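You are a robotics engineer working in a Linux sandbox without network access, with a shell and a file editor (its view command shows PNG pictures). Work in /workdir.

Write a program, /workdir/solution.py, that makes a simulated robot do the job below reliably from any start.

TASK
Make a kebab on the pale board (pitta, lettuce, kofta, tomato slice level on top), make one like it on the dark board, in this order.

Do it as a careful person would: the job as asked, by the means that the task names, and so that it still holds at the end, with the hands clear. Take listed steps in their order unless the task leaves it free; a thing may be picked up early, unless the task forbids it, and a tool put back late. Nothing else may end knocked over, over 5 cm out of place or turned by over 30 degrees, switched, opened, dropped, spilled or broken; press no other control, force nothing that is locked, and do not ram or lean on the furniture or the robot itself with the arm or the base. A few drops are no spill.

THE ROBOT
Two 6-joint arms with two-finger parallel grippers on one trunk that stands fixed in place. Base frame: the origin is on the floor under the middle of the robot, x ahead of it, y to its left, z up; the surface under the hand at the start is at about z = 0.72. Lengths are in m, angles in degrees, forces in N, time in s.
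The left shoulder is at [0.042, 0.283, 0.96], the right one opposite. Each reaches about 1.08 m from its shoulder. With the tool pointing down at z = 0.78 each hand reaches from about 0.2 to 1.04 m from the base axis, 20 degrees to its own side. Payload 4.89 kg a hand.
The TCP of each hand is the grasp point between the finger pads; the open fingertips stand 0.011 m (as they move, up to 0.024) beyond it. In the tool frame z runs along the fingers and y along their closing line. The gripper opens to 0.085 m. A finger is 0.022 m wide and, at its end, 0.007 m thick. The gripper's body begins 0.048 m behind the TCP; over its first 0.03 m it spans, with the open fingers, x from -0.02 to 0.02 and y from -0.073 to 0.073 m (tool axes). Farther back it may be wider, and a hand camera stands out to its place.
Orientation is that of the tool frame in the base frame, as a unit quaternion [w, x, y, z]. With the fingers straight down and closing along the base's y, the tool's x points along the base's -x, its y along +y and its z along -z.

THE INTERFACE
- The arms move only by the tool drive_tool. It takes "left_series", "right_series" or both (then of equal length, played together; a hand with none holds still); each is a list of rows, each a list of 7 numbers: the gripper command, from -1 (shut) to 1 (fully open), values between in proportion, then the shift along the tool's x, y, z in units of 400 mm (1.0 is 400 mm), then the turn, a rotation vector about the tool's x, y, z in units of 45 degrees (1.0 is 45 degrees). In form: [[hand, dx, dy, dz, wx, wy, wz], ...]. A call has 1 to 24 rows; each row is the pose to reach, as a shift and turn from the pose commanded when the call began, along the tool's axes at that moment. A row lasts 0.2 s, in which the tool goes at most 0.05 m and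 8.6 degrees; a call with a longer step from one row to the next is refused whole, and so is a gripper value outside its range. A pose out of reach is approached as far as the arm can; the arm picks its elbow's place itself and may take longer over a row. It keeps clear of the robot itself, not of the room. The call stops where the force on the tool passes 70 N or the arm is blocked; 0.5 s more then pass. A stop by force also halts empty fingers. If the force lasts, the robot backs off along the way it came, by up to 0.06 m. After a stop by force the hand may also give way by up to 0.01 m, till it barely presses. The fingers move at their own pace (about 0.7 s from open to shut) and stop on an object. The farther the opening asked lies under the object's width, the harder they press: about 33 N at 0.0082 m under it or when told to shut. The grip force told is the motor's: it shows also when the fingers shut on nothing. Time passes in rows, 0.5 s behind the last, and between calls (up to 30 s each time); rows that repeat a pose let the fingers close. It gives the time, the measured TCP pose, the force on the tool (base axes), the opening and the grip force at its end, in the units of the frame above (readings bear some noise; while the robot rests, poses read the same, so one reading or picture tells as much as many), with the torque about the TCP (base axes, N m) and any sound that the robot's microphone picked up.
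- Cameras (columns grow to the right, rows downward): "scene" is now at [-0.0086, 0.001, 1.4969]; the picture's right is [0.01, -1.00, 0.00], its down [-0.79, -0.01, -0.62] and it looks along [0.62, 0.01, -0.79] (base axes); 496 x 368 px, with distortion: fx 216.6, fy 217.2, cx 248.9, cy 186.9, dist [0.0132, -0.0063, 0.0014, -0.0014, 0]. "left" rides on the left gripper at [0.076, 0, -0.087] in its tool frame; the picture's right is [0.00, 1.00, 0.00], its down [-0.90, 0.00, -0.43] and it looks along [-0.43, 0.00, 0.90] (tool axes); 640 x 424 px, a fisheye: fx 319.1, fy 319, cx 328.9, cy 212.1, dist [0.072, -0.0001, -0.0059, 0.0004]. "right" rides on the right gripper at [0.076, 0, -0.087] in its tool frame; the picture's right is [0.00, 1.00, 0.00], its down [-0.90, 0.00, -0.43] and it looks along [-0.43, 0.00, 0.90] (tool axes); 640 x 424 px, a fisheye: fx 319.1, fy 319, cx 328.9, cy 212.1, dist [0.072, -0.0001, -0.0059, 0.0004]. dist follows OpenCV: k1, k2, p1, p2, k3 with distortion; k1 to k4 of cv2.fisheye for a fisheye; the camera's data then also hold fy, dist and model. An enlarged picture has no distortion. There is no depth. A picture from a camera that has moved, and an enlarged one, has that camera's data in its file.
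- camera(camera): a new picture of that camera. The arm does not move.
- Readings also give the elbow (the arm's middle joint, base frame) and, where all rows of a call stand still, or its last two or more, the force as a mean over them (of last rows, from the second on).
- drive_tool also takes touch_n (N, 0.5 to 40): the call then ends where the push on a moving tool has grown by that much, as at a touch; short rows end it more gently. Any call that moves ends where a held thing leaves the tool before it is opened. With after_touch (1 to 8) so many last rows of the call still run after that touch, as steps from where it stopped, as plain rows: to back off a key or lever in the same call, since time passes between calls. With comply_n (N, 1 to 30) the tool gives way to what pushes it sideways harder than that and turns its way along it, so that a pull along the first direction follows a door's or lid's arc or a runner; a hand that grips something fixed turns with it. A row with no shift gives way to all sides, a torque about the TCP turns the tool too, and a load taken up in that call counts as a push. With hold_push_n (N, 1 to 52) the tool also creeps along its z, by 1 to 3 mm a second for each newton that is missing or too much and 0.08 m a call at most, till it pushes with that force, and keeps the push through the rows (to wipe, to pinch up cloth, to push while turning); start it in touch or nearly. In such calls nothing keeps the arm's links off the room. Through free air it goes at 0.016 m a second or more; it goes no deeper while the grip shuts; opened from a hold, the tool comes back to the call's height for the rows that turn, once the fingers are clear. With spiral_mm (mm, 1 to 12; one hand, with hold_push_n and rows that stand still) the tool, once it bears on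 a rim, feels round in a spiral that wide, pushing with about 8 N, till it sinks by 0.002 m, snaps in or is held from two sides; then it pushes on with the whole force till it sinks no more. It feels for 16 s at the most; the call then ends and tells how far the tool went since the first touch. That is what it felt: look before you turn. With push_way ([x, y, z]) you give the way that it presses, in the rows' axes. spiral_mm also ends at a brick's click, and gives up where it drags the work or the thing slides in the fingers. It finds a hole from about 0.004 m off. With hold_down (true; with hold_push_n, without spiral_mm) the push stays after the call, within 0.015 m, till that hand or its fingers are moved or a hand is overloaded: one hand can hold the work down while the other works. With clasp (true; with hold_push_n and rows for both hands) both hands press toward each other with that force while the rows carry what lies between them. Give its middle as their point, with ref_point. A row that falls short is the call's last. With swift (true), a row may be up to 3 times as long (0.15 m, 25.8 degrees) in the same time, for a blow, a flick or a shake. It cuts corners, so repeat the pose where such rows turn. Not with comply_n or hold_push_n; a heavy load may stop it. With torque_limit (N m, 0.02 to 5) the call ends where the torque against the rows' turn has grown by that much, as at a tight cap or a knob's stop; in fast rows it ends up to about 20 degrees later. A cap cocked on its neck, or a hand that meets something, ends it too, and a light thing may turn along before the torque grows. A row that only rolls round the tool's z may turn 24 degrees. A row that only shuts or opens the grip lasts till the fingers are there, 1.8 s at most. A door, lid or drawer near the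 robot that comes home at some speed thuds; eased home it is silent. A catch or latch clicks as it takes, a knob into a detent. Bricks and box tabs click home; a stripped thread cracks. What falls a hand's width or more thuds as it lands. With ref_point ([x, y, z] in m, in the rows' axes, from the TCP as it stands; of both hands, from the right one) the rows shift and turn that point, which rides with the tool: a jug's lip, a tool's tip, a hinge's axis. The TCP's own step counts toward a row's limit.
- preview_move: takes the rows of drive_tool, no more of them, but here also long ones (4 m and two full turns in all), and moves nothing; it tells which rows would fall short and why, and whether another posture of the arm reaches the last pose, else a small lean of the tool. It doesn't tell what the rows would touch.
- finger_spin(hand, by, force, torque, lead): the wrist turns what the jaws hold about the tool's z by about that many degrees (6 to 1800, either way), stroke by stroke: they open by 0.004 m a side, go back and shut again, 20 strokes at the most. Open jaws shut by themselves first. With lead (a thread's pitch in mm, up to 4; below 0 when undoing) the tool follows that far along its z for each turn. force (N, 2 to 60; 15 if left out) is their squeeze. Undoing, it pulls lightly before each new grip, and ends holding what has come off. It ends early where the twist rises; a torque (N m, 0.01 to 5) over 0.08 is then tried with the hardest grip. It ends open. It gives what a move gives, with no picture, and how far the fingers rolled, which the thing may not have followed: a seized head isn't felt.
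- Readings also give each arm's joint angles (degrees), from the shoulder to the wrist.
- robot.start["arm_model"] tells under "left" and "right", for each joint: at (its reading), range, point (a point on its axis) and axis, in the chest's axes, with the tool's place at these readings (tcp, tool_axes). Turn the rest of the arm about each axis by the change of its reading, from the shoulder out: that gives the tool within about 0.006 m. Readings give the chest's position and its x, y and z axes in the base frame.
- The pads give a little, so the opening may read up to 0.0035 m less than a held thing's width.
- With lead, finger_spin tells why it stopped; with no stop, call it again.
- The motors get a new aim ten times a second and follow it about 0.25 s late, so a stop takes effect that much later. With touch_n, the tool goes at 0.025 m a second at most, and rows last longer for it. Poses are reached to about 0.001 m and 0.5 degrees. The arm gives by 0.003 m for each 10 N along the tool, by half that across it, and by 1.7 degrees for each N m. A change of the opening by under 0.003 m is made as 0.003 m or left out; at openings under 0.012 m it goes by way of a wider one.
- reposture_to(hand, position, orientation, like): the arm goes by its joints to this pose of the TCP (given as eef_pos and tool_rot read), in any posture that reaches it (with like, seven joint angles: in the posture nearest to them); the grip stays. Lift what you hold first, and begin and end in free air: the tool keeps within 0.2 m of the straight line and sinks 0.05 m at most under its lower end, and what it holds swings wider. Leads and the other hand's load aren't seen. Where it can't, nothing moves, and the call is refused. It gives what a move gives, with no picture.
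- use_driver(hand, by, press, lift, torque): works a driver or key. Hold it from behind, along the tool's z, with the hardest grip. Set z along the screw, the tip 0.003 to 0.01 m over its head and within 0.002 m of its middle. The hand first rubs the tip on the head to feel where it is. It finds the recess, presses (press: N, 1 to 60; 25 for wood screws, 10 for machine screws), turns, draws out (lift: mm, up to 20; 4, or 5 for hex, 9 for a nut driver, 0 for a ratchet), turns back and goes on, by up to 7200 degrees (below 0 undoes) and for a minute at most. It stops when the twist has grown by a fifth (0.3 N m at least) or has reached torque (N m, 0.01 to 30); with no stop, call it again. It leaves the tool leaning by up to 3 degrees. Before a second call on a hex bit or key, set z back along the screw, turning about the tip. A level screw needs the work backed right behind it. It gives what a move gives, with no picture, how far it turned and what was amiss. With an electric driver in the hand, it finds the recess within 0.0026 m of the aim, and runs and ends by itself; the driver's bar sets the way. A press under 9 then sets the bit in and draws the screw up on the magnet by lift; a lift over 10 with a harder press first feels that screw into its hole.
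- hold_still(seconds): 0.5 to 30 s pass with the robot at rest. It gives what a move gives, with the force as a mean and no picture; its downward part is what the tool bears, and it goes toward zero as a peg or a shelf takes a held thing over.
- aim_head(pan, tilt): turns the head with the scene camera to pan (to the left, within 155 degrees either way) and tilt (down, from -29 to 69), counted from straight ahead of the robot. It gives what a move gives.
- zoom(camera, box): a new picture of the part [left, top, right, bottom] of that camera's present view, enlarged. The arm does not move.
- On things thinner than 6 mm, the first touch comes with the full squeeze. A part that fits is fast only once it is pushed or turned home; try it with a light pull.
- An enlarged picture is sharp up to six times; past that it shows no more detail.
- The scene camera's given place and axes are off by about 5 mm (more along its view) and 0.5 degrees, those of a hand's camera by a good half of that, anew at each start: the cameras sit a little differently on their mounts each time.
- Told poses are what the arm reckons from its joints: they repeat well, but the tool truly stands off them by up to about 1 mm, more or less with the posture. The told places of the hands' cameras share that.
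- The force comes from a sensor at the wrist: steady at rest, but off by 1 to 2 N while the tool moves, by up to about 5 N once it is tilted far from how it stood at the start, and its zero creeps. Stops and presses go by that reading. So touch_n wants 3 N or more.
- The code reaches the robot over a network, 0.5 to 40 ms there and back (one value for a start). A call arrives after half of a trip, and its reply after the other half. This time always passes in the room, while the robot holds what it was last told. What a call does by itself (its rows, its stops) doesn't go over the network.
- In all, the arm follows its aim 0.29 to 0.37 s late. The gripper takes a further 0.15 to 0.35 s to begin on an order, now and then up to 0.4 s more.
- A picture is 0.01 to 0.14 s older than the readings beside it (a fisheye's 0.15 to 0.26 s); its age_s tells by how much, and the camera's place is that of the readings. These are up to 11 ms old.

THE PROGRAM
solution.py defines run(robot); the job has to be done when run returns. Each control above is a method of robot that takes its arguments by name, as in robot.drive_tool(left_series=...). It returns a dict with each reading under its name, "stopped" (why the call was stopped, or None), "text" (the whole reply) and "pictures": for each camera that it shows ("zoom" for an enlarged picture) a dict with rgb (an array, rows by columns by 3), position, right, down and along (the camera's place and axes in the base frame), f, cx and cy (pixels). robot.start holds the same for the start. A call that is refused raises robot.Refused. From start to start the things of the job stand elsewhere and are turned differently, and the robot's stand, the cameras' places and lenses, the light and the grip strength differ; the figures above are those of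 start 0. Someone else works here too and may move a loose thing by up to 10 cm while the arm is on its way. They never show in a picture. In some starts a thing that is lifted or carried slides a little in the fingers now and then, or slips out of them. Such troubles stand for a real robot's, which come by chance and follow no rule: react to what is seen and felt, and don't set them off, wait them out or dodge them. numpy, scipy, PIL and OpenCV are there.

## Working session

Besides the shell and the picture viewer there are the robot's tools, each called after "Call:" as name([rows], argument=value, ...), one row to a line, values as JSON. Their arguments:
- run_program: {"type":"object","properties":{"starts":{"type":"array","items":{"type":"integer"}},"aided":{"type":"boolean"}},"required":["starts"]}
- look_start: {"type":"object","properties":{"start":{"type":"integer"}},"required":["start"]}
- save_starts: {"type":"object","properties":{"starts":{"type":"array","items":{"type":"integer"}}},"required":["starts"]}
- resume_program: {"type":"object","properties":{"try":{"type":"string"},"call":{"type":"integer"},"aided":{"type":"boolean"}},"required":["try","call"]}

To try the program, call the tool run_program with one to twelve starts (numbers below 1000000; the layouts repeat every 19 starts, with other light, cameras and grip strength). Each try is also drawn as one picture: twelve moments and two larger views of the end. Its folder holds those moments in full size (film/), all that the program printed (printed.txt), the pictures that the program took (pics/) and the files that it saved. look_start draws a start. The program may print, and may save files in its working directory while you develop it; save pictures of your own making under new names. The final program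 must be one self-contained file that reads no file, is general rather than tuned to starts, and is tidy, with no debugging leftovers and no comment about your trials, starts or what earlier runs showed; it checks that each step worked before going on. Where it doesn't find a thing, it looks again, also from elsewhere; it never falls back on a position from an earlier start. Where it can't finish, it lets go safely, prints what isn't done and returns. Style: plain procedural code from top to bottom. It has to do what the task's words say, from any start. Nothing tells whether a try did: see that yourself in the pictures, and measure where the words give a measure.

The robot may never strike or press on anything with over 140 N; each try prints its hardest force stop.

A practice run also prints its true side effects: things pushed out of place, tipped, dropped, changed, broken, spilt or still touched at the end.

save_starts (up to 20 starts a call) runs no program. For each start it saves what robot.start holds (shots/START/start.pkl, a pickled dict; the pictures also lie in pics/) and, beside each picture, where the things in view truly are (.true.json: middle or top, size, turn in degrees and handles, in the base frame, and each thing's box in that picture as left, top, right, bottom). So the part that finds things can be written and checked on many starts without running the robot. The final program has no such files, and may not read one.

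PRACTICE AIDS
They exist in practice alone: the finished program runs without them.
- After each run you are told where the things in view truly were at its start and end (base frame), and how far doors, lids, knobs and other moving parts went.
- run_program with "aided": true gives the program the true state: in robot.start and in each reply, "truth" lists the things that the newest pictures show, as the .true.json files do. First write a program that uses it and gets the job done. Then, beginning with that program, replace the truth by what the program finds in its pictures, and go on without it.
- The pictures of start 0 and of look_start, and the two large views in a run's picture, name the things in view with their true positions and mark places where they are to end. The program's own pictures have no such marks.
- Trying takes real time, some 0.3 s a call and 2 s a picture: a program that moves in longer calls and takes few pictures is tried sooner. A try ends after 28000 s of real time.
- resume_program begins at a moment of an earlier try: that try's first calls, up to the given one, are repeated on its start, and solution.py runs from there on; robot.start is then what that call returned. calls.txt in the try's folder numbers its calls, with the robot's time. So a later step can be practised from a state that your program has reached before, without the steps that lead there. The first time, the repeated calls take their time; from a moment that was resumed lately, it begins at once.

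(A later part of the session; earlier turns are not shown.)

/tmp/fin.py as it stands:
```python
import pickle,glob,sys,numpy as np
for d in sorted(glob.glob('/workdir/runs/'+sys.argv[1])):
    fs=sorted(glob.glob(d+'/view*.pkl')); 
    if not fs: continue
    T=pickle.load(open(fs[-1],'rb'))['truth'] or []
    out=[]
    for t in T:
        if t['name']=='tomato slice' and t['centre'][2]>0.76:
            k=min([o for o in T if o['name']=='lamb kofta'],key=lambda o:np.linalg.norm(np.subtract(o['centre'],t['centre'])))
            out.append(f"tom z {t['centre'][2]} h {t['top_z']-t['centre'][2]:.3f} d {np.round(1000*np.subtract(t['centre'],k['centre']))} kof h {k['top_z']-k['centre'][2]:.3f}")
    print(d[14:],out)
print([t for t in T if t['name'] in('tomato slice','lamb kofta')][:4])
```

```bash
cd /workdir/dev && cat p2_see.py
```

```text
# ---------------------------------------------------------------- seeing

def project(picture, points):
    """The pixels (column, row) at which points of the base frame appear."""
    rays = np.asarray(points) - picture["position"]
    x, y, z = rays @ picture["right"], rays @ picture["down"], rays @ picture["along"]
    dist = picture.get("dist")
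    if picture.get("model") == "fisheye":
        radius = np.hypot(x, y) + 1e-9
        angle = np.arctan2(radius, z)
        scale = angle * np.polyval([*dist[::-1], 1], angle ** 2) / radius
    else:
        scale = 1 / np.maximum(z, 1e-3)
        if dist is not None:
            scale = scale * np.polyval([dist[1], dist[0], 1], (x * x + y * y) * scale ** 2)
    return np.stack([picture["cx"] + picture["f"] * x * scale,
                     picture["cy"] + picture.get("fy", picture["f"]) * y * scale], axis=-1)


def level_grid(middle, half, pitch, z):
    """Points of a level square; rows run along y, columns along x."""
    steps = np.arange(-round(half / pitch), round(half / pitch) + 1) * pitch
    x, y = np.meshgrid(middle[0] + steps, middle[1] + steps)
    return np.stack([x, y, np.full_like(x, z)], axis=-1)


def sample(picture, image, points):
    """The values of an image, laid over the picture, at a 2-D array of points; 0 outside."""
    pixels = project(picture, points).astype(np.float32)
    return cv2.remap(image, pixels[..., 0], pixels[..., 1], cv2.INTER_LINEAR)


def table_colour(picture):
    """The colour in which a camera sees the blue table."""
    rgb = sample(picture, picture["rgb"], level_grid(TABLE_MIDDLE, 0.4, 0.01, TABLE_Z)).reshape(-1, 3).astype(float)
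    blue = rgb[(rgb[:, 2] > 1.15 * rgb[:, 0]) & (rgb[:, 2] > rgb[:, 1])]
    if len(blue) == 0:
        return np.array(TABLE_RGB)
    return np.median(blue[blue[:, 2] > 0.6 * np.percentile(blue[:, 2], 95)], axis=0)


def mount_error(reading, hand):
    """How far a hand's camera sits off its told place (tool axes), from the fingers' light flanks."""
    picture = reading["pictures"][hand]
    position, axes = read_frame(reading, hand)
    grey = cv2.GaussianBlur(picture["rgb"].mean(axis=2), (0, 0), 1.0)
    inner, outer, root = reading[hand + "_width"] / 2 + 0.002, reading[hand + "_width"] / 2 + 0.007, -0.0265
    marks = []
    for side in (-1, 1):
        for light in (-1, 1):
            inset = 0.0007 * light
            marks += [(0.011, side * y, z, light) for y in (inner + inset, outer - inset)
                      for z in np.linspace(-0.024, 0, 9)]
            marks += [(0.011, side * y, root + inset, light) for y in np.linspace(inner + 0.001, outer - 0.001, 6)]
    marks = np.array(marks)
    best = np.zeros(3)
    for span, count in ((0.011, 27), (0.001, 11)):
        steps = np.linspace(-span, span, count)
        shifts = best + np.stack(np.meshgrid(steps, steps, steps), axis=-1).reshape(-1, 3)
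        pixels = project(picture, position + (marks[:, :3] - shifts[:, None]) @ axes.T)
        contrast = map_coordinates(grey, [pixels[..., 1], pixels[..., 0]], order=1) @ marks[:, 3]
        best = shifts[contrast.argmax()]
    return best


def gripper_mask(picture, reading, hand):
    """1 where a hand's camera sees past its own gripper, else 0."""
    position, axes = read_frame(reading, hand)
    half = reading[hand + "_width"] / 2
    tip = finger_reach(2 * half)
    mask = np.ones(picture["rgb"].shape[:2], np.uint8)
    for side in (-1, 1):
        sections = [(0.011, half, half + 0.008, tip), (0.011, half, half + 0.012, tip - 0.036),
                    (0.016, half - 0.004, half + 0.021, tip - 0.046), (0.020, 0.005, half + 0.03, -0.058)]
        for pair in zip(sections, sections[1:]):
            corners = [(x, side * y, z) for depth, near, far, z in pair for x in (-depth, depth) for y in (near, far)]
            pixels = project(picture, position + np.array(corners) @ axes.T)
            cv2.fillConvexPoly(mask, cv2.convexHull(pixels.round().astype(np.int32)), 0)
    return cv2.erode(mask, np.ones((5, 5), np.uint8))


def colour_features(rgb, table_rgb):
    red, green, blue = np.moveaxis(np.log(np.clip(rgb, 1, 255) / table_rgb).astype(np.float32), -1, 0)
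    return red - green, blue - green, green


def classify(picture, mask=1):
    """Adds to a picture an image for each colour: +1 where it is, -1 where it is not, 0 where hidden."""
    table_rgb = table_colour(picture)
    features = colour_features(cv2.GaussianBlur(picture["rgb"].astype(np.float32), (0, 0), 1.0), table_rgb)
    weights = {}
    for name, (red, blue, level), spreads in COLOURS:
        means = colour_features(table_rgb * np.exp([level + red, level, level + blue]), table_rgb)
        misfit = sum(((value - mean) / spread) ** 2 for value, mean, spread in zip(features, means, spreads))
        weights[name] = weights.get(name, 0) + (1 + misfit / 6) ** -5
    total = sum(weights.values()) + 1e-4
    # Amid a kofta's own colour, the browns of wood are its shade and its shine; beside bread, white is bread.
    amid = cv2.morphologyEx(cv2.GaussianBlur(weights["kofta"] / total, (0, 0), 2), cv2.MORPH_CLOSE, np.ones((31, 31)))
    weights["kofta"] += np.minimum(1.3 * amid, 1) * sum(weights[wood] for wood in (*BOARDS, "trivet"))
    bleached = cv2.GaussianBlur(weights["pitta"] / total, (0, 0), 10) * (picture["rgb"][..., 0] > 247)
    weights["pitta"] += np.clip(5 * bleached, 0.3, 1) * weights["china"]
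    return dict(picture, evidence={name: ((2 * weight / total - 1) * mask).astype(np.float32)
                                   for name, weight in weights.items()})


@lru_cache(maxsize=None)
def template(kind, pitch):
    """Weights that add up to +1/2 on a band inside a kind's outline and to -1/2 on one outside."""
    half = int((np.linalg.norm(outline(kind), axis=1).max() + 0.012) / pitch)
    fine = np.zeros((8 * half + 4, 8 * half + 4), np.uint8)
    cv2.fillPoly(fine, [np.round((outline(kind) * 4 / pitch + 4 * half + 1.5) * 16).astype(np.int32)], 1, shift=4)
    depth = (cv2.distanceTransform(fine, cv2.DIST_L2, 5) - cv2.distanceTransform(1 - fine, cv2.DIST_L2, 5)) * pitch / 4
    inside, outside = (depth > 0) & (depth < 0.014), (depth < 0) & (depth > -0.008)
    weights = (inside / inside.sum() - outside / outside.sum()).astype(np.float32)
    return 8 * cv2.resize(weights, None, fx=0.25, fy=0.25, interpolation=cv2.INTER_AREA)


def match(view, kind, z, middle, reach, pitch, yaws, but):
    """For each place within reach of a middle: the place, how well the kind fits there and at which yaw."""
    weights = template(kind, pitch)
    half = weights.shape[0] // 2
    grid = level_grid(middle, (round(reach / pitch) + half) * pitch, pitch, z + SIZES[kind][3])
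    evidence = sample(view, view["evidence"][kind], grid)
    for other in but:
        evidence[covers(other, grid[..., :2], 0.006)] = -1
    fits = np.array([cv2.matchTemplate(
        evidence, cv2.warpAffine(weights, cv2.getRotationMatrix2D((half, half), -float(yaw), 1), weights.shape),
        cv2.TM_CCORR) for yaw in yaws])
    return grid[half:-half, half:-half, :2].reshape(-1, 2), fits.max(axis=0).ravel(), yaws[fits.argmax(axis=0).ravel()]


def fit_of(view, thing):
    """How well a view shows a thing at about its noted place."""
    yaws = thing["yaw"] + np.arange(-6.0, 7.0, 3)
    return match(view, thing["kind"], thing["z"], thing["xy"], 0.009, 0.003, yaws, ())[1].max()


def locate(view, kind, z, near, reach, but=()):
    """The thing of this kind near a place, other than the things "but"; None if none is seen."""
    yaws = np.arange(0, {"tomato": 1, "lettuce": 360}.get(kind, 180), 6.0)
    places, fits, yaws = match(view, kind, z, near, reach, 0.003, yaws, but)
    best = np.argmax(fits - 0.25 * np.linalg.norm(places - near, axis=1) / max(reach, 0.12))
    places, fits, yaws = match(view, kind, z, places[best], 0.006, 0.001, yaws[best] + np.arange(-6.0, 7.0), but)
    best = fits.argmax()
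    if fits[best] < LEAST_FIT:
        return None
    return {"kind": kind, "xy": places[best], "yaw": yaws[best], "z": z, "fit": float(fits[best])}


def find_bread(view, z, near, reach, but=()):
    """The patch of pitta nearest to a place, whatever its shape, with the corners of its rim; or None.

    Its browned spots tell it from china.
    """
    grid = level_grid(near, reach + 0.1, 0.002, z)
    evidence = cv2.GaussianBlur(sample(view, view["evidence"]["pitta"], grid), (0, 0), 1.0)
    browned = sample(view, view["evidence"]["pale board"], grid) > -0.6
    for other in but:
        evidence[covers(other, grid[..., :2], 0.012)] = -1
    bread = cv2.morphologyEx((evidence > 0.05).astype(np.uint8), cv2.MORPH_CLOSE, np.ones((3, 3), np.uint8))
    bread = cv2.morphologyEx(bread, cv2.MORPH_OPEN, cv2.getStructuringElement(cv2.MORPH_ELLIPSE, (7, 7)))
    patches = []
    for contour in cv2.findContours(bread, cv2.RETR_EXTERNAL, cv2.CHAIN_APPROX_NONE)[0]:
        hull = cv2.convexHull(contour)
        inside = cv2.fillConvexPoly(np.zeros_like(bread), hull, 1) > 0
        points, area = grid[inside][:, :2], inside.sum() * 0.002 ** 2
        if not 0.0045 < area < 0.025 or distance(points.mean(axis=0), near) > reach:
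            continue
        if evidence[inside].mean() > 0.25 and browned[binary_erosion(inside, iterations=2)].mean() > 0.026:
            x, y = np.linalg.eigh(np.cov(points.T))[1][:, 1]
            corners = cv2.approxPolyDP(hull, 1.5, True)[:, 0]
            patches.append({"kind": "pitta", "xy": points.mean(axis=0), "yaw": np.degrees(np.arctan2(y, x)), "z": z,
                            "rim": grid[corners[:, 1], corners[:, 0], :2], "area": area})
    return min(patches, key=lambda patch: distance(patch["xy"], near), default=None)


def clutter(view, thing):
    """A function that tells which share of some points near a thing is not on bare table or bare china."""
    grid = level_grid(thing["xy"], 0.135, 0.001, thing["z"] + 0.004)
    table, china = (sample(view, view["evidence"][name], grid) > 0 for name in ("table", "china"))
    taken = ~(table | (china & ~binary_dilation(table, iterations=6)))
    return lambda xy: map_coordinates(taken.astype(float), ((xy - grid[0, 0, :2]) / 0.001).T[::-1], order=1).mean()


def free_way(thing):
    """The level unit vector along which a short shift leaves the most room around a thing."""
    taken, rim = clutter(thing["view"], thing), outline(thing["kind"])
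    rings = np.concatenate([rim + rim * gap / np.linalg.norm(rim, axis=1, keepdims=True) for gap in (0.005, 0.012)])
    around = point_on(thing, rings[:, :1], rings[:, 1:])
    return min(heading(np.arange(0, 360, 30)).T,
               key=lambda way: taken((around + 0.025 * way)[~covers(thing, around + 0.025 * way, 0.003)]))


def inward(thing, yaw):
    """The level unit vector, across a yaw, toward the side of a thing on which less of the table shows."""
    view, side = thing["view"], heading(yaw + 90)
    beside = [level_grid(thing["xy"] + 0.07 * sign * side, 0.014, 0.002, thing["z"]) for sign in (1, -1)]
    ahead, behind = (sample(view, view["evidence"]["table"], points).mean() for points in beside)
    return side if ahead < behind else -side


def rim_is_free(view, rim, azimuth, z, room):
    """Whether a point is on a pitta's own rim, with only bare table to be seen where a hand comes in toward it."""
    def strip(name, near, far, half=0.013):
        out, across = np.meshgrid(np.linspace(near, far, 25), np.linspace(-half, half, 13))
        xy = rim - out[..., None] * heading(azimuth) + across[..., None] * heading(azimuth + 90)
        return sample(view, view["evidence"][name], np.dstack([xy, np.full_like(out, z)]))

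    way, beside = strip("table", 0.006, room), strip("table", 0.003, 0.02, 0.02)
    bare = np.sum(way < 0) < 0.04 * np.sum(way > 0) and np.sum(beside < 0) < 0.16 * np.sum(beside > 0)
    return bare and np.mean(strip("trivet", -0.008, 0.004) > 0) < 0.12


def bread_on_fingers(view, pose):
    """Whether a pitta shows, if only edge on, right under the fingertips of an upright hand."""
    across, down = np.meshgrid(np.linspace(-0.012, 0.012, 49), np.linspace(0.006, 0.035, 30))
    xy = pose[:2] + across[..., None] * heading(pose[3] + 90)
    bread, browned = (sample(view, view["evidence"][name], np.dstack([xy, pose[2] - down])).max(axis=1)
                      for name in ("pitta", "pale board"))
    return np.mean(bread > 0) > 0.3 and np.mean(browned > -0.6) > 0.1


def measure_rim(views, middle, azimuth):
    """The distance from a pitta's middle back along an azimuth to its rim, and the rim's height.

    The rim's height is the one at which two views agree on that distance.
    """
    heights = np.arange(TABLE_Z - 0.01, TABLE_Z + 0.05, 0.001)
    out, z = np.meshgrid(np.arange(0.03, 0.125, 0.0005), heights)
    radii = []
    for view in views:
        table = 0
        for across in np.linspace(-0.008, 0.008, 5):
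            xy = middle - out[..., None] * heading(azimuth) + across * heading(azimuth + 90)
            table = table + sample(view, view["evidence"]["table"], np.dstack([xy, z]))
        radii.append(out[0, np.cumsum(table, axis=1).argmin(axis=1)])
    best = np.abs(radii[0] - radii[1]).argmin()
    return radii[0][best], heights[best]
```

```bash
cd /workdir/dev && cat p3_move.py
```

```text
# ---------------------------------------------------------------- moving

def adopt_reading(cell, hand):
    """Takes the measured pose of a hand as the one that it is told to hold."""
    position, axes = cell["frame"][hand] = read_frame(cell["reading"], hand)
    opening = cell["pose"][hand][5]
    yaw = np.degrees(np.arctan2(-axes[1, 0], -axes[0, 0]))
    lean = np.degrees(np.arctan2(axes[:2, 2] @ heading(yaw + 90), -axes[2, 2]))
    cell["pose"][hand] = np.array([*(position + finger_reach(opening) * axes[:, 2]), yaw, lean, opening])


def rows_to(cell, hand, poses):
    position, axes = cell["frame"][hand]
    rows = []
    for pose in poses:
        new_position, new_axes = tool_frame(pose)
        rows.append([2 * pose[5] / FULL_OPENING - 1, *(axes.T @ (new_position - position) / 0.4),
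                     *(Rotation.from_matrix(axes.T @ new_axes).as_rotvec(degrees=True) / 45)])
    return {hand + "_series": np.array(rows).tolist()}


def drive(cell, hand, waypoints, step=0.045, **options):
    """Moves a hand through poses in straight lines. False if it was stopped or fell short."""
    poses = [cell["pose"][hand]]
    for goal in waypoints:
        stride = min(step, 0.045 - abs(finger_reach(goal[5]) - finger_reach(poses[-1][5])))
        count = max(1, distance(goal[:3], poses[-1][:3]) / stride, distance(goal[3:5], poses[-1][3:5]) / 7.5)
        line = np.linspace(poses[-1], goal, int(np.ceil(count)) + 1)[1:]
        line[:, 5] = goal[5]
        poses.extend(line)
    for first in range(1, len(poses), 22):
        part = poses[max(first - 1, 1):first + 22]
        reading = cell["reading"] = cell["robot"].drive_tool(**rows_to(cell, hand, part), **options)
        cell["pose"][hand], cell["frame"][hand] = part[-1], tool_frame(part[-1])
        (position, axes), (told_position, told_axes) = read_frame(reading, hand), cell["frame"][hand]
        short, askew = distance(position, told_position), distance(axes, told_axes)
        if reading["stopped"] or short > 0.003 or askew > 0.04:
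            adopt_reading(cell, hand)
        if reading["stopped"] or short > 0.015 or askew > 0.15:
            return False
    return True


def raised(pose, by):
    return pose + (0, 0, by, 0, 0, 0)


def opened(pose, opening):
    return np.append(pose[:5], opening)


def travel(cell, hand, goal, clear_z=CARRY_Z):
    """Moves a hand to a pose, keeping at least at clear_z between the two places."""
    pose = cell["pose"][hand]
    waypoints = []
    if distance(pose[:2], goal[:2]) > 0.02 or distance(pose[3:5], goal[3:5]) > 20:
        waypoints = [raised(end, clear_z - end[2]) for end in (pose, goal) if end[2] < clear_z - 0.005]
    return drive(cell, hand, waypoints + [goal])


def set_opening(cell, hand, opening, **options):
    """Moves the fingers alone. Gives the grip force."""
    row = [2 * float(opening) / FULL_OPENING - 1, 0, 0, 0, 0, 0, 0]
    reading = cell["reading"] = cell["robot"].drive_tool(**{hand + "_series": [row]}, **options)
    position, axes = cell["frame"][hand]
    cell["pose"][hand] = np.array([*(position + finger_reach(opening) * axes[:, 2]), *cell["pose"][hand][3:5], opening])
    if reading["stopped"] or options:
        adopt_reading(cell, hand)
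    return reading[hand + "_grip_force"]


def squeeze(cell, hand, openings, free, least, most=np.inf):
    """Closes the fingers to each of these openings in turn, from a free one, until the grip force is in a range."""
    for opening in openings:
        if least <= set_opening(cell, hand, opening) <= most:
            return True
        set_opening(cell, hand, free)
    return False


def press_on(cell, hand, xy, yaw, opening):
    """Lowers the fingertips from above the table's things until they press lightly on something."""
    over = upright(xy, TABLE_Z + 0.055, yaw, opening)
    return travel(cell, hand, over) and not drive(cell, hand, [raised(over, -0.06)], step=0.003, touch_n=3)


def in_reach(cell, hand, poses):
    """Whether a hand could go through these poses in turn."""
    path = [cell["pose"][hand]]
    for goal in poses:
        path.extend(np.linspace(path[-1], goal, int(abs(goal[3] - path[-1][3]) / 120) + 2)[1:])
    try:
        return "would fall short" not in cell["robot"].preview_move(**rows_to(cell, hand, path[1:]))["text"]
    except cell["robot"].Refused:
        return False


def within_reach(cell, hand, xy, z):
    """The place nearest to this one that an upright hand easily reaches at a height."""
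    out = xy - cell["axis"][hand]
    return cell["axis"][hand] + out * min(1, (REACH - 0.01 - 0.25 * (z - TABLE_Z)) / np.linalg.norm(out))


def park(cell, hand):
    """Takes an empty hand up and to its own side, out of the way and out of the view."""
    goal = np.array([*PARKED[hand], 0, 0, FULL_OPENING])
    if distance(cell["pose"][hand][:3], goal[:3]) > 0.05:
        travel(cell, hand, goal)


def other_hand(hand):
    return "left" if hand == "right" else "right"


def holds(cell, hand):
    return cell["reading"][hand + "_grip_force"] > 0.55


def put_down(cell, hand):
    """Lowers whatever a hand still holds until it touches, and lets go."""
    if holds(cell, hand):
        pose = cell["pose"][hand]
        drive(cell, hand, [raised(pose, TABLE_Z + 0.004 - pose[2])], step=0.005, touch_n=3)
        set_opening(cell, hand, min(pose[5] + 0.025, FULL_OPENING))
        drive(cell, hand, [raised(cell["pose"][hand], 0.05)])


def wrist_yaw(cell, hand, yaw):
    """This yaw or its opposite: the one inside the wrist's range that is nearest to the present one."""
    yaws = wrap(yaw, 180) + np.array([-180, 0, 180])
    return min(yaws[np.abs(yaws) <= 105], key=lambda each: abs(each - cell["pose"][hand][3]))


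def viewing_yaw(cell, hand, thing):
    """The yaw at which the fingers close across a filling, and along a pitta or a board."""
    return wrist_yaw(cell, hand, thing["yaw"] + (0 if thing["kind"] in GRIPS else 90))


def choose_hand(cell, thing, target):
    """The hand that best reaches both a thing and where it is to go, with the other one parked."""
    stretch = {hand: max(distance(cell["axis"][hand], each["xy"]) for each in (thing, target)) for hand in PARKED}
    hand = "left" if thing["kind"] == "pitta" else "right"
    if stretch[hand] > REACH - 0.07:
        hand = min(stretch, key=stretch.get)
    park(cell, other_hand(hand))
    return hand


# ---------------------------------------------------------------- finding things

def look(cell, hand):
    """A classified picture from a hand's camera."""
    reading = cell["reading"]
    picture = dict(cell["robot"].camera(camera=hand)["pictures"][hand])
    picture["position"] = picture["position"] + read_frame(reading, hand)[1] @ cell["mount"][hand]
    return classify(picture, gripper_mask(picture, reading, hand))


def look_from(cell, hand, xy, z, yaw, opening=FULL_OPENING):
    """A classified picture with the fingertips at a place, or as near to it as the arm easily reaches."""
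    travel(cell, hand, upright(within_reach(cell, hand, xy, z), z, yaw, opening))
    return look(cell, hand)


def overview(cell):
    """A classified, enlarged picture of the table from the head, with both hands parked."""
    for hand in PARKED:
        park(cell, hand)
    whole = cell["robot"].camera(camera="scene")["pictures"]["scene"]
    corners = project(whole, [(*(TABLE_MIDDLE + (x, y)), TABLE_Z) for x in (-0.36, 0.36) for y in (-0.6, 0.6)])
    box = np.clip([corners.min(axis=0), corners.max(axis=0)], 0, whole["rgb"].shape[1::-1]).astype(int)
    return classify(cell["robot"].zoom(camera="scene", box=box.ravel().tolist())["pictures"]["zoom"])


def floor_heights(kind):
    """The heights at which a kind may rest when it is not on a board."""
    return {"pitta": (TRIVET_Z, TABLE_Z), **dict.fromkeys(BOARDS, (TABLE_Z,))}.get(kind, (TRAY_Z,))


def stack_height(cell, kind, xy):
    """The top of the board, or of the layers on it, that a thing here would rest on; None if there is none."""
    tops = [top_of(layer) for stack in cell["stacks"].values() for layer in stack
            if kind in LAYERS and layer["kind"] != kind and covers(layer, xy)]
    return max(tops, default=None)


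def settle(cell, view, kind, near, reach, but):
    """The outline of this kind that fits best near a place, at the height of whatever it lies on; or None."""
    expected = stack_height(cell, kind, near)
    heights = floor_heights(kind) + (() if expected is None else (expected,))
    found = [thing for thing in (locate(view, kind, z, near, reach, but) for z in heights) if thing]
    if not found:
        return None
    thing = max(found, key=lambda each: each["fit"] - distance(each["xy"], near) * 0.25 / max(reach, 0.12))
    z = stack_height(cell, kind, thing["xy"])
    if z is None and thing["z"] not in floor_heights(kind):
        z = floor_heights(kind)[-1]
    return thing if z in (None, thing["z"]) else locate(view, kind, z, thing["xy"], 0.03, but)


def spot(cell, view, kind, near, reach):
    """A thing of this kind in a view that is neither in the stock nor on a stack, or None.

    A pitta that does not lie flat is given with its "rim".
    """
    but = [*cell["stock"].get(kind, ()),
           *(layer for stack in cell["stacks"].values() for layer in stack[1:] if layer["kind"] == kind)]
    thing = settle(cell, view, kind, near, reach, but)
    if kind != "pitta" or thing and thing["fit"] > 0.56:
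        return thing
    bread = find_bread(view, TABLE_Z + 0.02, near, reach, but)
    flat = bread and settle(cell, view, kind, bread["xy"], 0.04, but)
    if flat is None or flat["fit"] < 0.45:
        return bread
    scale = (view["position"][2] - flat["z"] - SIZES[kind][3]) / (view["position"][2] - bread["z"])
    return flat if bread["area"] * scale ** 2 > FLAT_PITTA_AREA else bread


def search(cell, kind):
    """Looks all over the table for one of a kind that is not in the stock: from the head, then with each hand."""
    thing = spot(cell, overview(cell), kind, TABLE_MIDDLE, 0.6)
    for hand, side in (("left", 1), ("right", -1)):
        for x, y in ((0.42, 0.3), (0.72, 0.3), (0.72, 0.0), (0.42, 0.0)):
            if thing is None:
                park(cell, other_hand(hand))
                place = np.array([x, side * y])
                thing = spot(cell, look_from(cell, hand, place, TABLE_Z + 0.25, 0), kind, place, 0.3)
    return thing


def survey(cell):
    """Notes roughly where the ingredients and the boards are."""
    view = overview(cell)
    for kind in LAYERS:
        cell["stock"][kind] = []
        for _ in BOARDS:
            thing = locate(view, kind, floor_heights(kind)[0], TABLE_MIDDLE, 0.6, cell["stock"][kind])
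            if thing:
                cell["stock"][kind].append(thing)
    for kind in BOARDS:
        board = locate(view, kind, TABLE_Z, TABLE_MIDDLE, 0.6) or search(cell, kind)
        cell["stacks"][kind] = [board] if board else []


def inspect(cell, hand, thing):
    """Looks at a thing from above. Gives it as it really lies, with the view; None if it is nowhere near."""
    kind = thing["kind"]
    near, far = 0.10 if kind in GRIPS else 0.14, 0.24
    height = near
    for _ in range(5):
        yaw = viewing_yaw(cell, hand, thing)
        view = look_from(cell, hand, thing["xy"] + 0.03 * heading(yaw), thing["z"] + height, yaw)
        seen = spot(cell, view, kind, thing["xy"], 0.12 if height == near else 0.2)
        if seen and height == near and distance(seen["xy"], thing["xy"]) < 0.035:
            return dict(seen, view=view)
        if not seen and height == far:
            break
        thing, height = (seen, near) if seen else (thing, far)
    return None


def follow_stack(cell, view, stack):
    """Finds the top of a stack again, and notes it if the stack has been moved.

    False if the top is not seen, or has gone elsewhere without its board.
    """
    top = stack[-1]
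    but = [layer for other in cell["stacks"].values() for layer in other
           if other is not stack and layer["kind"] == top["kind"]]
    seen = locate(view, top["kind"], top["z"], top["xy"], 0.15, but)
    if seen is None:
        return False
    shift, turn = distance(seen["xy"], top["xy"]), wrap(seen["yaw"] - top["yaw"], 180)
    moved = [carried(layer, top, dict(seen, yaw=top["yaw"] + turn)) for layer in stack]
    if len(stack) > 1 and shift > 0.025 and fit_of(view, stack[0]) > fit_of(view, moved[0]):
        return False
    if len(stack) == 1 or shift > 0.008 or abs(turn) > 8:
        stack[:] = moved
    return True


def doubt_top(cell, stack):
    """Counts the top layer of a stack as stock again, so that it is looked at, and laid anew if need be."""
    top = stack.pop()
    cell["stock"][top["kind"]].insert(0, top)
```

```bash
cd /workdir/dev && sed -n 1,330p p4_task.py
```

```text
# ---------------------------------------------------------------- the pitta

def drape_path(board, grip, lean, end):
    """Poses that lay a hanging pitta along a board, far end first, with the hand toward one end of the board."""
    azimuth = board["yaw"] + end + grip["slant"]
    far = board["xy"] + (grip["radius"] - 0.009) * heading(azimuth)
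    length = 2 * grip["radius"] - 0.004 - grip["depth"]
    return [np.array([*(far - back * length * heading(azimuth)), top_of(board) + 0.006 + up * length,
                      wrap(azimuth + grip["turn"]), share * lean, grip["opening"]]) for back, up, share in DRAPE]


def kebab_behind(cell, xy, azimuth):
    """Whether the gripper's body, leaning back from a place, would stand over a kebab."""
    body = xy - np.outer(np.linspace(0.06, 0.17, 12), heading(azimuth))
    return any(covers(layer, body, 0.03).any() for stack in cell["stacks"].values() for layer in stack[2:])


def plan_drape(cell, hand, board, grip, first=()):
    """The lean and the board's end from which the hand, after the poses "first", can lay the pitta; or None."""
    for lean in np.sign(grip["lean"]) * np.array([40, 26, 14]) if grip["lean"] else [0]:
        for end in sorted((0, 180), key=lambda each: abs(drape_path(board, grip, lean, each)[0][3])):
            path, azimuth = drape_path(board, grip, lean, end), board["yaw"] + end + grip["slant"]
            if abs(path[0][3]) > 150 or abs(lean) > 30 and kebab_behind(cell, path[-1][:2], azimuth):
                continue
            if in_reach(cell, hand, [*first, path[0], path[-1], path[-1] - (*(0.04 * heading(azimuth)), 0, 0, 0, 0)]):
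                return lean, end
    return None


def find_overhang(cell, hand, pitta, board):
    """A grip on a part of the pitta's rim that stands free over the table, near one of its ends; or None."""
    for axis in sorted((pitta["yaw"], pitta["yaw"] + 180), key=lambda each: heading(each)[1]):
        yaw = viewing_yaw(cell, hand, pitta)
        view = look_from(cell, hand, pitta["xy"] - 0.115 * heading(axis) + 0.03 * heading(yaw), CARRY_Z, yaw)
        seen = locate(view, "pitta", pitta["z"], pitta["xy"], 0.03)
        if seen is None or distance(seen["xy"], pitta["xy"]) > 0.02:
            return None
        for slant, (lean, room) in product((0, -8, 8, -16, 16, -24, 24, -32, 32), SCOOPS):
            azimuth = axis + slant
            radius, z = measure_rim((pitta["view"], view), pitta["xy"], azimuth)
            rim = pitta["xy"] - radius * heading(azimuth)
            if not TABLE_Z + 0.011 < z < TRIVET_Z + 0.012 or abs(radius - radius_of("pitta", slant)) > 0.009:
                continue
            if not rim_is_free(view, rim, azimuth, z, room) or kebab_behind(cell, rim, azimuth):
                continue
            side = np.sign(wrap(azimuth))
            grip = {"rim": rim, "z": z, "azimuth": azimuth, "slant": slant, "radius": radius, "depth": SCOOP_DEPTH,
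                    "turn": -90 * side, "lean": side * lean, "opening": 0.003}
            outside = scoop_path(grip)[0]
            if plan_drape(cell, hand, board, grip, [raised(outside, CARRY_Z - outside[2]), outside]):
                return grip
    return None


def scoop_path(grip):
    """Poses that slide the lower finger under the free rim and bring it up as the fingers close."""
    azimuth, lean = grip["azimuth"], grip["lean"]
    outside, under, inside = (grip["rim"] + (grip["depth"] - back) * heading(azimuth) for back in (0.028, 0.003, 0))
    low = max(grip["z"] - 0.016, TABLE_Z + 0.009)
    return [leaning(outside, low, azimuth, lean, 0.046), leaning(under, low, azimuth, lean, 0.046),
            leaning(under, low + 0.009, azimuth, lean, 0.028),
            opened(leaning(inside, TRIVET_Z + 0.004, azimuth, lean, 0), 0.014)]


def scoop_pitta(cell, hand, grip):
    """Takes the free rim by its two faces. Backs out if nothing, or something thicker than a pitta, is gripped."""
    outside, under, *closing = scoop_path(grip)
    if not travel(cell, hand, raised(outside, 0.04)):
        return False
    if drive(cell, hand, [outside, under], step=0.005, touch_n=4):
        for pose in closing:
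            drive(cell, hand, [pose])
        gripped = (squeeze(cell, hand, LIGHT_PINCHES, 0.014, PITTA_FORCE, STICKING_FORCE)
                   or squeeze(cell, hand, FIRM_PINCHES, 0.014, PITTA_FORCE))
        if gripped and cell["reading"][hand + "_width"] < 0.0065:
            return True
        set_opening(cell, hand, 0.02)
    drive(cell, hand, [raised(outside, 0.007), raised(outside, 0.05)], step=0.02)
    return False


def choose_gather(cell, hand, pitta, board, failed):
    """A grip across an end of a flat pitta, or away from the fold of a folded one, unlike those that have failed."""
    if "rim" in pitta:
        sides = np.roll(pitta["rim"], -1, axis=0) - pitta["rim"]
        fold = np.linalg.norm(sides, axis=1).argmax()
        turns = (0, -35, 35, -70, 70, 180)
        away = np.degrees(np.arctan2(*sides[fold][::-1])) + 90
        away += 180 * (heading(away) @ (pitta["xy"] - pitta["rim"][fold]) < 0)
        ends = [(pitta["rim"][np.argmax(pitta["rim"] @ heading(away + turn))], away + turn + 180, abs(turn) / 150)
                for turn in turns]
    else:
        ends = [(pitta["xy"] - SIZES["pitta"][0] * heading(axis), axis, 0)
                for axis in (pitta["yaw"], pitta["yaw"] + 180)]
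    ends.sort(key=lambda end: end[2] + sum(np.exp(-distance(end[0], other) / 0.03) for other in failed))
    for rim, azimuth, _ in ends:
        grip = {"rim": rim, "azimuth": azimuth, "slant": 0, "radius": SIZES["pitta"][0], "depth": GATHER_DEPTH,
                "turn": wrist_yaw(cell, hand, azimuth) - azimuth, "lean": 0, "opening": 0.008}
        if plan_drape(cell, hand, board, grip, [upright(rim, CARRY_Z, azimuth + grip["turn"], 0.08)]):
            return grip
    return None


def gather_pitta(cell, hand, grip):
    """Gathers an end of the pitta up between the fingers and holds it lightly."""
    xy = grip["rim"] + grip["depth"] * heading(grip["azimuth"])
    if not press_on(cell, hand, xy, grip["azimuth"] + grip["turn"], 0.08):
        return False
    low = raised(cell["pose"][hand], 0.001)
    drive(cell, hand, [opened(low, opening) for opening in np.linspace(0.074, 0.02, 10)], touch_n=12)
    return squeeze(cell, hand, (0.008, 0.006, 0.004), 0.02, PITTA_FORCE)


def holds_pitta(cell, hand):
    """Whether a pitta hangs from an upright hand: by the grip force or, as the dough yields, by sight."""
    return holds(cell, hand) or bread_on_fingers(look(cell, hand), cell["pose"][hand])


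def lift_pitta(cell, hand, azimuth):
    """Peels the gripped pitta up until it hangs."""
    start = cell["pose"][hand]
    forward = np.array([*heading(azimuth), 0, 0, 0, 0])
    arc = [raised(start + 0.135 * (1 - cos) * forward, 0.15 * sin) * (1, 1, 1, 1, cos, 1)
           for cos, sin in heading(np.arange(15, 76, 15)).T]
    hanging = upright(within_reach(cell, hand, start[:2] + 0.09 * forward[:2], HANG_Z), HANG_Z, start[3], start[5])
    return drive(cell, hand, arc + [hanging], step=0.03) and holds_pitta(cell, hand)


def drape_pitta(cell, hand, grip, stack):
    """Carries the hanging pitta to its board and lays it there. Gives the azimuth along which it lies, or None."""
    grip = dict(grip, opening=cell["pose"][hand][5])
    plan = plan_drape(cell, hand, stack[0], grip)
    if plan is None:
        return None
    yaw = drape_path(stack[0], grip, *plan)[0][3]
    for _ in range(3):
        above = upright(stack[0]["xy"], HANG_Z, yaw, grip["opening"])
        if not drive(cell, hand, [above], step=0.035) or not holds_pitta(cell, hand):
            return None
        if follow_stack(cell, look(cell, hand), stack) and distance(stack[0]["xy"], above[:2]) < 0.04:
            break
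    lean, end = plan_drape(cell, hand, stack[0], grip) or plan
    path = drape_path(stack[0], grip, lean, end)
    if drive(cell, hand, path[:1], step=0.015) and drive(cell, hand, path[1:], step=0.02):
        return stack[0]["yaw"] + end + grip["slant"]
    return None


def hold_down(cell, hand, low, azimuth):
    """Presses lightly on a laid pitta as near to the other, leaning hand as there is room. Gives the gap, or 0."""
    for turn, room in ((180, 0.125), (90, 0.15), (-90, 0.15)):
        gap, yaw = room - 0.0017 * abs(low[4]), wrap(azimuth + turn)
        xy = low[:2] + gap * heading(azimuth)
        beside = upright(xy + 0.04 * heading(azimuth), CARRY_Z, yaw, 0.02)
        if abs(yaw) < 120 and in_reach(cell, hand, [beside, upright(xy, low[2], yaw, 0.02)]):
            if travel(cell, hand, beside) and press_on(cell, hand, xy, yaw, 0.02):
                set_opening(cell, hand, 0.02, hold_push_n=4, hold_down=True)
                return gap
    return 0


def leave_pitta(cell, hand, grip, azimuth):
    """Opens the fingers and draws them out of the laid pitta, while the other hand holds it down.

    The soft dough may cling to a pad, so the fingers shut and open again a few times on the way.
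    """
    low, gap = cell["pose"][hand], 0
    if grip["lean"]:
        gap = hold_down(cell, other_hand(hand), low, azimuth)
        drive(cell, hand, [leaning(low[:2], low[2], azimuth, low[4], 0.022)])
    else:
        drive(cell, hand, [opened(low, opening) for opening in np.linspace(0.02, 0.08, 5)])
    low = cell["pose"][hand]
    for pull in max(gap + 0.025, 0.05) + np.linspace(0, min(1.5 * gap, 0.07), 5):
        drive(cell, hand, [low - (*(pull * tool_frame(low)[1][:, 2]), 0, 0, 0)], step=0.01)
        set_opening(cell, hand, 0)
        set_opening(cell, hand, low[5])
    park(cell, other_hand(hand))
    drive(cell, hand, [cell["pose"][hand] * (1, 1, 1, 1, 0, 1)])


def lay_pitta(cell, hand, grip, stack):
    """Lifts the gripped pitta, lays it on its board and lets go; again, if it has stayed on the fingers."""
    azimuth = grip["azimuth"]
    for again in range(4):
        if not lift_pitta(cell, hand, azimuth):
            return False
        if again and not bread_on_fingers(look(cell, hand), cell["pose"][hand]):
            set_opening(cell, hand, 0.03)
            return True
        azimuth = drape_pitta(cell, hand, grip, stack)
        if azimuth is None:
            return False
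        leave_pitta(cell, hand, grip, azimuth)
        pitta = spot(cell, look(cell, hand), "pitta", stack[0]["xy"], 0.06)
        if pitta and "rim" not in pitta and distance(pitta["xy"], stack[0]["xy"]) < 0.03:
            return True
        set_opening(cell, hand, 0)
    return False


def slide_pitta(cell, hand, pitta, board):
    """Presses lightly on a pitta that lies flat on its board and slides it to the middle."""
    way = board["xy"] - pitta["xy"]
    lead = way / max(np.linalg.norm(way), 0.01)
    if press_on(cell, hand, pitta["xy"] + 0.02 * lead, viewing_yaw(cell, hand, pitta), 0.06):
        shift = (*(way + 0.005 * lead), -0.0005, wrap(board["yaw"] - pitta["yaw"], 180), 0, 0)
        drive(cell, hand, [cell["pose"][hand] + shift], step=0.005, touch_n=8)
    drive(cell, hand, [raised(cell["pose"][hand], 0.04)])


def move_pitta(cell, hand, pitta, stack, failed):
    """Tries to bring a pitta onto the middle of a board. Gives where it should be now."""
    board = stack[0]
    laid = dict(pitta, xy=board["xy"], yaw=board["yaw"], z=top_of(board))
    if "rim" not in pitta and covers(board, pitta["xy"], -0.01):
        slide_pitta(cell, hand, pitta, board)
        return laid
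    grip = find_overhang(cell, hand, pitta, board) if pitta["z"] == TRIVET_Z else None
    if grip is None and (pitta["z"] != TRIVET_Z or len(failed) > 1) or len(failed) > 4:
        grip = choose_gather(cell, hand, pitta, board, failed)
    failed.append(grip["rim"] if grip else pitta["xy"])
    if grip is None or not (scoop_pitta if grip["lean"] else gather_pitta)(cell, hand, grip):
        return pitta
    if lay_pitta(cell, hand, grip, stack):
        return dict(laid, xy=stack[0]["xy"], yaw=stack[0]["yaw"])
    put_down(cell, hand)
    return dict(pitta, xy=cell["pose"][hand][:2])


# ---------------------------------------------------------------- the fillings

def choose_grip(thing, failed):
    """The grip with the most room for the fingers, and unlike those that have failed."""
    taken = clutter(thing["view"], thing)
    footprint = np.stack(np.meshgrid(np.linspace(-0.011, 0.011, 12), np.linspace(-0.001, 0.0085, 11))).reshape(2, -1)
    grips = []
    for along, turn, width, drawback in GRIPS[thing["kind"]]:
        frame = {"xy": point_on(thing, along, 0), "yaw": thing["yaw"] + turn}
        for left, right in product(np.minimum(width + np.array([0.008, 0.012, 0.016]), FULL_OPENING) / 2, repeat=2):
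            pads = np.array([point_on(frame, 0, left), point_on(frame, 0, -right)])
            cost = drawback + 15 * abs(left - right) - 10 * (left + right - width)
            for side, gap in ((1, left), (-1, right)):
                cost += taken(point_on(frame, footprint[0, :, None], side * (gap + footprint[1, :, None])))
            cost += sum(np.exp(-distance(pads, other) / 0.008) for other in failed)
            grips.append({"cost": cost, "along": along, "turn": turn, "width": width, "pads": pads,
                          "across": (left - right) / 2, "opening": left + right})
    return min(grips, key=lambda grip: grip["cost"])


def grip_pose(cell, hand, thing, grip, height):
    yaw = thing["yaw"] + grip["turn"]
    xy = point_on(thing, grip["along"], 0) + grip["across"] * heading(yaw + 90)
    return upright(xy, thing["z"] + height, wrist_yaw(cell, hand, yaw), grip["opening"])


def make_room(cell, hand, thing):
    """Moves a filling a little, after a finger has come down on something beside it.

    From the tray's low rim that finger pushes it inward; from anything higher the hand drags it away.
    """
    low = raised(cell["pose"][hand], 0.001)
    if low[2] < thing["z"] + 0.012:
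        drive(cell, hand, [low, low + (*(0.014 * inward(thing, low[3])), 0, 0, 0, 0)], step=0.004, touch_n=6)
    elif drive(cell, hand, [raised(low, 0.025)]) and press_on(cell, hand, thing["xy"], low[3], 0.015):
        drive(cell, hand, [cell["pose"][hand] + (*(0.038 * free_way(thing)), 0, 0, 0, 0)], step=0.004, touch_n=6)
    drive(cell, hand, [raised(cell["pose"][hand], 0.025)])


def pick_filling(cell, hand, thing, grip, leeway):
    """Grips a filling lightly from above. Gives it as it lies between the fingers, or None.

    The fingers feel their way down, and may be stopped higher than the filling's underside by the leeway.
    """
    give, deeper, height = SQUEEZES[thing["kind"]]
    travel(cell, hand, grip_pose(cell, hand, thing, grip, 0.04))
    seen = spot(cell, look(cell, hand), thing["kind"], thing["xy"], 0.03)
    if seen is None or distance(seen["xy"], thing["xy"]) > 0.012:
        return None
    seen["yaw"] = thing["yaw"] + wrap(seen["yaw"] - thing["yaw"], 180)
    over = grip_pose(cell, hand, seen, grip, 0.022)
    if not travel(cell, hand, over):
        return None
    touched = not drive(cell, hand, [raised(over, -0.03)], step=0.003, touch_n=3)
    floor = cell["pose"][hand][2] if touched else seen["z"]
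    if floor > seen["z"] + height + leeway:
        make_room(cell, hand, thing)
        return None
    underside, first = min(floor, seen["z"] + 0.002), grip["width"] - give
    tips = max(floor + 0.001, underside + height) + finger_reach(first - deeper) - finger_reach(grip["opening"])
    drive(cell, hand, [raised(over, tips - over[2])])
    if squeeze(cell, hand, first - deeper * np.arange(5), grip["opening"], FILLING_FORCE):
        return dict(seen, xy=seen["xy"] + over[:2] - point_on(seen, grip["along"], 0), z=underside)
    return None


def approach_stack(cell, hand, thing, stack):
    """Carries a filling to the side of a stack and finds the stack again. Gives the view, or None."""
    start = cell["pose"][hand]
    for side, z in ((1, CARRY_Z), (1, CARRY_Z + 0.06), (-1, CARRY_Z + 0.12), (1, CARRY_Z + 0.03), (-1, CARRY_Z)):
        top = stack[-1]
        yaw = wrist_yaw(cell, hand, top["yaw"])
        aside = heading(yaw + 90) * (0.08 if thing["kind"] == "tomato" else 0.125)
        aside *= side if aside @ (start[:2] - top["xy"]) > 0 else -side
        view = look_from(cell, hand, top["xy"] + aside + 0.03 * heading(yaw), z, yaw, start[5])
        if not holds(cell, hand):
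            return None
        if follow_stack(cell, view, stack) and distance(stack[-1]["xy"], top["xy"]) < 0.03:
            return view
    doubt_top(cell, stack)
    return None


def lay_filling(cell, hand, thing, grip, stack):
    """Carries the gripped filling to a stack, sets it on the middle of the top layer and lets go."""
    start = cell["pose"][hand]
    view = approach_stack(cell, hand, thing, stack)
    if view is None:
        return False
    beside, below = cell["pose"][hand], stack[-1]
    held = carried(thing, place_of(start), place_of(beside))
    held = slid(view, held) or held
    turn = wrap(below["yaw"] - (beside[3] if held["kind"] == "tomato" else held["yaw"]), 180)
    goal = carried(place_of(beside), held, {"xy": below["xy"], "z": top_of(below) + 0.001, "yaw": held["yaw"] + turn})
    down = upright(goal["xy"], goal["z"], goal["yaw"], start[5])
    if not travel(cell, hand, raised(down, 0.022)) or not holds(cell, hand):
        return False
    drive(cell, hand, [down], step=0.004, touch_n=3)
    set_opening(cell, hand, min(grip["width"] + 0.011, FULL_OPENING))
    drive(cell, hand, [raised(cell["pose"][hand], 0.03)], step=0.015)
```

```bash
cd /workdir/dev && sed -n '331,$p' p4_task.py
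```

```text
    return True


def slid(view, held):
    """A held filling as it now lies, if it is clearly seen to have slid in the fingers; else None."""
    seen = locate(view, held["kind"], held["z"], held["xy"], 0.03)
    if seen is None or seen["fit"] < 0.45:
        return None
    turned = held["kind"] != "tomato" and abs(wrap(seen["yaw"] - held["yaw"], 180)) > 6
    return seen if turned or distance(seen["xy"], held["xy"]) > 0.007 else None


def move_filling(cell, hand, thing, stack, failed):
    """Tries to bring a filling onto a stack. Gives where it should be now."""
    grip = choose_grip(thing, failed)
    gripped = pick_filling(cell, hand, thing, grip, 0.004 + 0.001 * len(failed))
    if gripped is None:
        failed.append(grip["pads"])
        return thing
    vacant = cell["vacant"].setdefault(thing["kind"], cell["pose"][hand])
    if lay_filling(cell, hand, gripped, grip, stack):
        return dict(thing, xy=stack[-1]["xy"], yaw=stack[-1]["yaw"], z=top_of(stack[-1]))
    if holds(cell, hand):
        travel(cell, hand, opened(raised(vacant, 0.02), cell["pose"][hand][5]))
        put_down(cell, hand)
    return dict(thing, xy=cell["pose"][hand][:2], yaw=cell["pose"][hand][3])


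# ---------------------------------------------------------------- the job

def lies_right(thing, below, slack):
    """Whether a layer lies flat on the middle of the one below, and along it."""
    centred = np.all(np.abs(offset_from(below, thing["xy"])) <= slack * np.array(TOLERANCE[thing["kind"]]))
    aligned = thing["kind"] == "tomato" or abs(wrap(thing["yaw"] - below["yaw"], 180)) < 20 * slack
    return centred and aligned and "rim" not in thing


def add_layer(cell, stack):
    """Puts the next ingredient on a stack, until it is seen to lie right there. False if that cannot be done.

    If the layer below is in doubt, the ingredient goes back into the stock.
    """
    kind = next_layer(stack)
    stock = cell["stock"][kind]
    thing, failed = stock.pop(0) if stock else None, []
    for attempt in range(ATTEMPTS + 1):
        thing = thing or search(cell, kind) or (stock.pop(0) if stock else None)
        if thing is None:
            return False
        hand = choose_hand(cell, thing, stack[-1])
        thing = inspect(cell, hand, thing)
        if thing and lies_right(thing, stack[-1], max(1, 0.8 + attempt / ATTEMPTS)):
            stack.append(thing)
            return True
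        if thing and attempt < ATTEMPTS:
            thing = (move_pitta if kind == "pitta" else move_filling)(cell, hand, thing, stack, failed)
        if next_layer(stack) != kind:
            stock.insert(0, thing)
            return True
    return False


def build_up(cell, stack):
    """Adds layers to a stack until it is a kebab. False if that cannot be done."""
    for _ in range(3 * len(LAYERS)):
        if next_layer(stack) is None or not add_layer(cell, stack):
            break
    return next_layer(stack) is None


def make_kebabs(cell):
    """Makes the kebabs in turn, then looks at the top of each once more. Gives what is not done, or None."""
    survey(cell)
    for board, stack in cell["stacks"].items():
        if not stack:
            return f"the {board} was not found"
        if not build_up(cell, stack):
            return f"the kebab on the {board} lacks its {next_layer(stack)} and all that comes after it"
    for board, stack in cell["stacks"].items():
        doubt_top(cell, stack)
        if not build_up(cell, stack):
            return f"the {next_layer(stack)} on the {board} has not stayed in its place"
    return None


def run(robot):
    start = robot.start
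    cell = {"robot": robot, "reading": start, "axis": {}, "pose": {}, "frame": {}, "mount": {},
            "stock": {}, "stacks": {}, "vacant": {}}
    for hand in PARKED:
        cell["axis"][hand] = np.add(start["chest position"], start["arm_model"][hand]["point"][0])[:2]
        cell["pose"][hand] = upright((0, 0), 0, 0, FULL_OPENING)
        adopt_reading(cell, hand)
        cell["mount"][hand] = mount_error(start, hand)
    try:
        undone = make_kebabs(cell)
    except robot.Refused as refusal:
        undone = f"the kebabs are unfinished, as the robot refused a call ({refusal})"
    for hand in PARKED:
        put_down(cell, hand)
        park(cell, hand)
    print("Both kebabs are made." if undone is None else f"Not done: {undone}.")
```

```bash
cd /workdir; ls runs/104_start140; sed -n 95,175p runs/104_start140/calls.txt | cut -c1-220; cat dev/mk.py; cat dev/vp.py dev/allp.py dev/fin.py
```

```text
calls.txt
film
film.png
pics
printed.txt
solution.py
95 139.8 s camera
96 141.2 s drive_tool
97 141.2 s camera
98 142.2 s drive_tool
99 144.7 s drive_tool
100 145.6 s drive_tool
101 148.2 s drive_tool
102 151.5 s drive_tool
103 151.5 s camera
104 153.0 s drive_tool
105 154.6 s drive_tool
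106 154.6 s camera
107 156.1 s drive_tool
108 156.1 s camera
109 157.5 s drive_tool
110 157.5 s camera
111 158.5 s drive_tool
112 160.5 s drive_tool
113 162.2 s drive_tool
114 163.1 s drive_tool
115 165.1 s drive_tool
116 165.1 s camera
117 166.6 s drive_tool
118 166.6 s camera
119 167.6 s drive_tool
120 169.8 s drive_tool
121 170.7 s drive_tool
122 173.2 s drive_tool
123 174.5 s drive_tool
124 174.5 s camera
125 176.2 s drive_tool
126 176.2 s camera
127 177.6 s drive_tool
128 177.6 s camera
129 178.6 s drive_tool
130 180.8 s drive_tool
131 181.8 s drive_tool
132 184.3 s drive_tool
133 185.7 s drive_tool
134 185.7 s camera
135 187.3 s drive_tool
136 187.3 s camera
137 188.8 s drive_tool
138 188.8 s camera
139 189.8 s drive_tool
140 191.8 s drive_tool
141 192.7 s drive_tool
142 194.8 s drive_tool
143 196.0 s drive_tool
144 196.0 s camera
145 197.7 s drive_tool
146 197.7 s camera
147 199.6 s drive_tool
148 199.7 s camera
149 200.7 s drive_tool
150 202.7 s drive_tool
151 203.6 s drive_tool
152 205.1 s drive_tool
153 206.2 s drive_tool
154 206.2 s camera
155 207.9 s drive_tool
156 208.0 s camera
157 209.4 s drive_tool
158 209.4 s camera
159 210.4 s drive_tool
160 212.4 s drive_tool
161 213.3 s drive_tool
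162 215.1 s drive_tool
163 216.2 s drive_tool
164 216.2 s camera
165 217.9 s drive_tool
166 217.9 s camera
167 219.3 s drive_tool
168 219.3 s camera
169 220.3 s drive_tool
170 222.3 s drive_tool
171 223.3 s drive_tool
172 225.0 s drive_tool
173 226.3 s drive_tool
174 226.3 s camera
175 227.9 s drive_tool

def mkcell(robot):
    start = robot.start; _note(start); R = _Robot(robot)
    cell = {"robot": R, "reading": start, "axis": {}, "pose": {}, "frame": {}, "mount": {}, "stock": {"pitta": []}, "stacks": {}}
    for hand in PARKED:
        cell["pose"][hand] = upright((0, 0), 0, 0, max(0.003, start[hand + "_width"])); adopt_reading(cell, hand)
        cell["axis"][hand] = np.array([0.06, 0.42 if hand == "left" else -0.42]); cell["mount"][hand] = np.zeros(3)
    return cell
def pit(cell, hand, xy):
    T = cell["robot"].camera(camera=hand)["truth"]; T = T["things"] if isinstance(T, dict) else T
    t = min([t for t in T if t["name"] == "warm pitta"], key=lambda t: distance(t["centre"][:2], xy), default=None)
    return t and (t["centre"], t["top_z"])
import cv2,sys,glob,numpy as np
cols=int(sys.argv[1]); W=1560//cols; ims=[]
for n in sys.argv[2:]:
    if not n.isdigit(): d=n; continue
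    f=min(glob.glob(f'/workdir/runs/{d}/pics/*.png'),key=lambda f:abs(int(f.split('/')[-1][:3])-int(n)-0.1))
    im=cv2.resize(cv2.imread(f),(W,W*424//640),interpolation=cv2.INTER_AREA); cv2.putText(im,d[9:]+' '+f.split('/')[-1][:-4],(3,14),0,.5,(0,255,255),1); ims.append(im)
while len(ims)%cols: ims.append(ims[0]*0)
cv2.imwrite('/tmp/a.png',np.vstack([np.hstack(ims[i:i+cols]) for i in range(0,len(ims),cols)]))
import cv2,sys,glob,numpy as np
# allp.py cols RUN first last
cols=int(sys.argv[1]); W=1560//cols; d=sys.argv[2]; a,b=int(sys.argv[3]),int(sys.argv[4]); ims=[]
for f in sorted(glob.glob(f'/workdir/runs/{d}/pics/*.png')):
    n=int(f.split('/')[-1][:3])
    if a<=n<=b:
        im=cv2.resize(cv2.imread(f),(W,W*424//640),interpolation=cv2.INTER_AREA); cv2.putText(im,d[9:]+' '+f.split('/')[-1][:-4],(3,14),0,.5,(0,255,255),1); ims.append(im)
while len(ims)%cols: ims.append(ims[0]*0)
cv2.imwrite(sys.argv[5] if len(sys.argv)>5 else '/tmp/a.png',np.vstack([np.hstack(ims[i:i+cols]) for i in range(0,len(ims),cols)]))
import glob,sys,cv2,numpy as np
# the last two hand pictures of each try (one of each kebab)
ims=[]
for d in sorted(glob.glob('/workdir/runs/'+sys.argv[1]),key=lambda d:int(d.split('start')[-1])):
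    fs=[f for f in sorted(glob.glob(d+'/pics/*.png')+glob.glob(d+'/pics/*.jpg'))]
    for f in fs[-2:]:
        im=cv2.imread(f)[0:300,170:490]; im=cv2.resize(im,(256,240),interpolation=cv2.INTER_AREA)
        cv2.putText(im,d.split('start')[-1]+' '+f.split('/')[-1][:-4],(3,14),0,.5,(0,255,255),1); ims.append(im)
while len(ims)%6: ims.append(ims[0]*0)
cv2.imwrite('/tmp/a.png',np.vstack([np.hstack(ims[i:i+6]) for i in range(0,len(ims),6)]))
```

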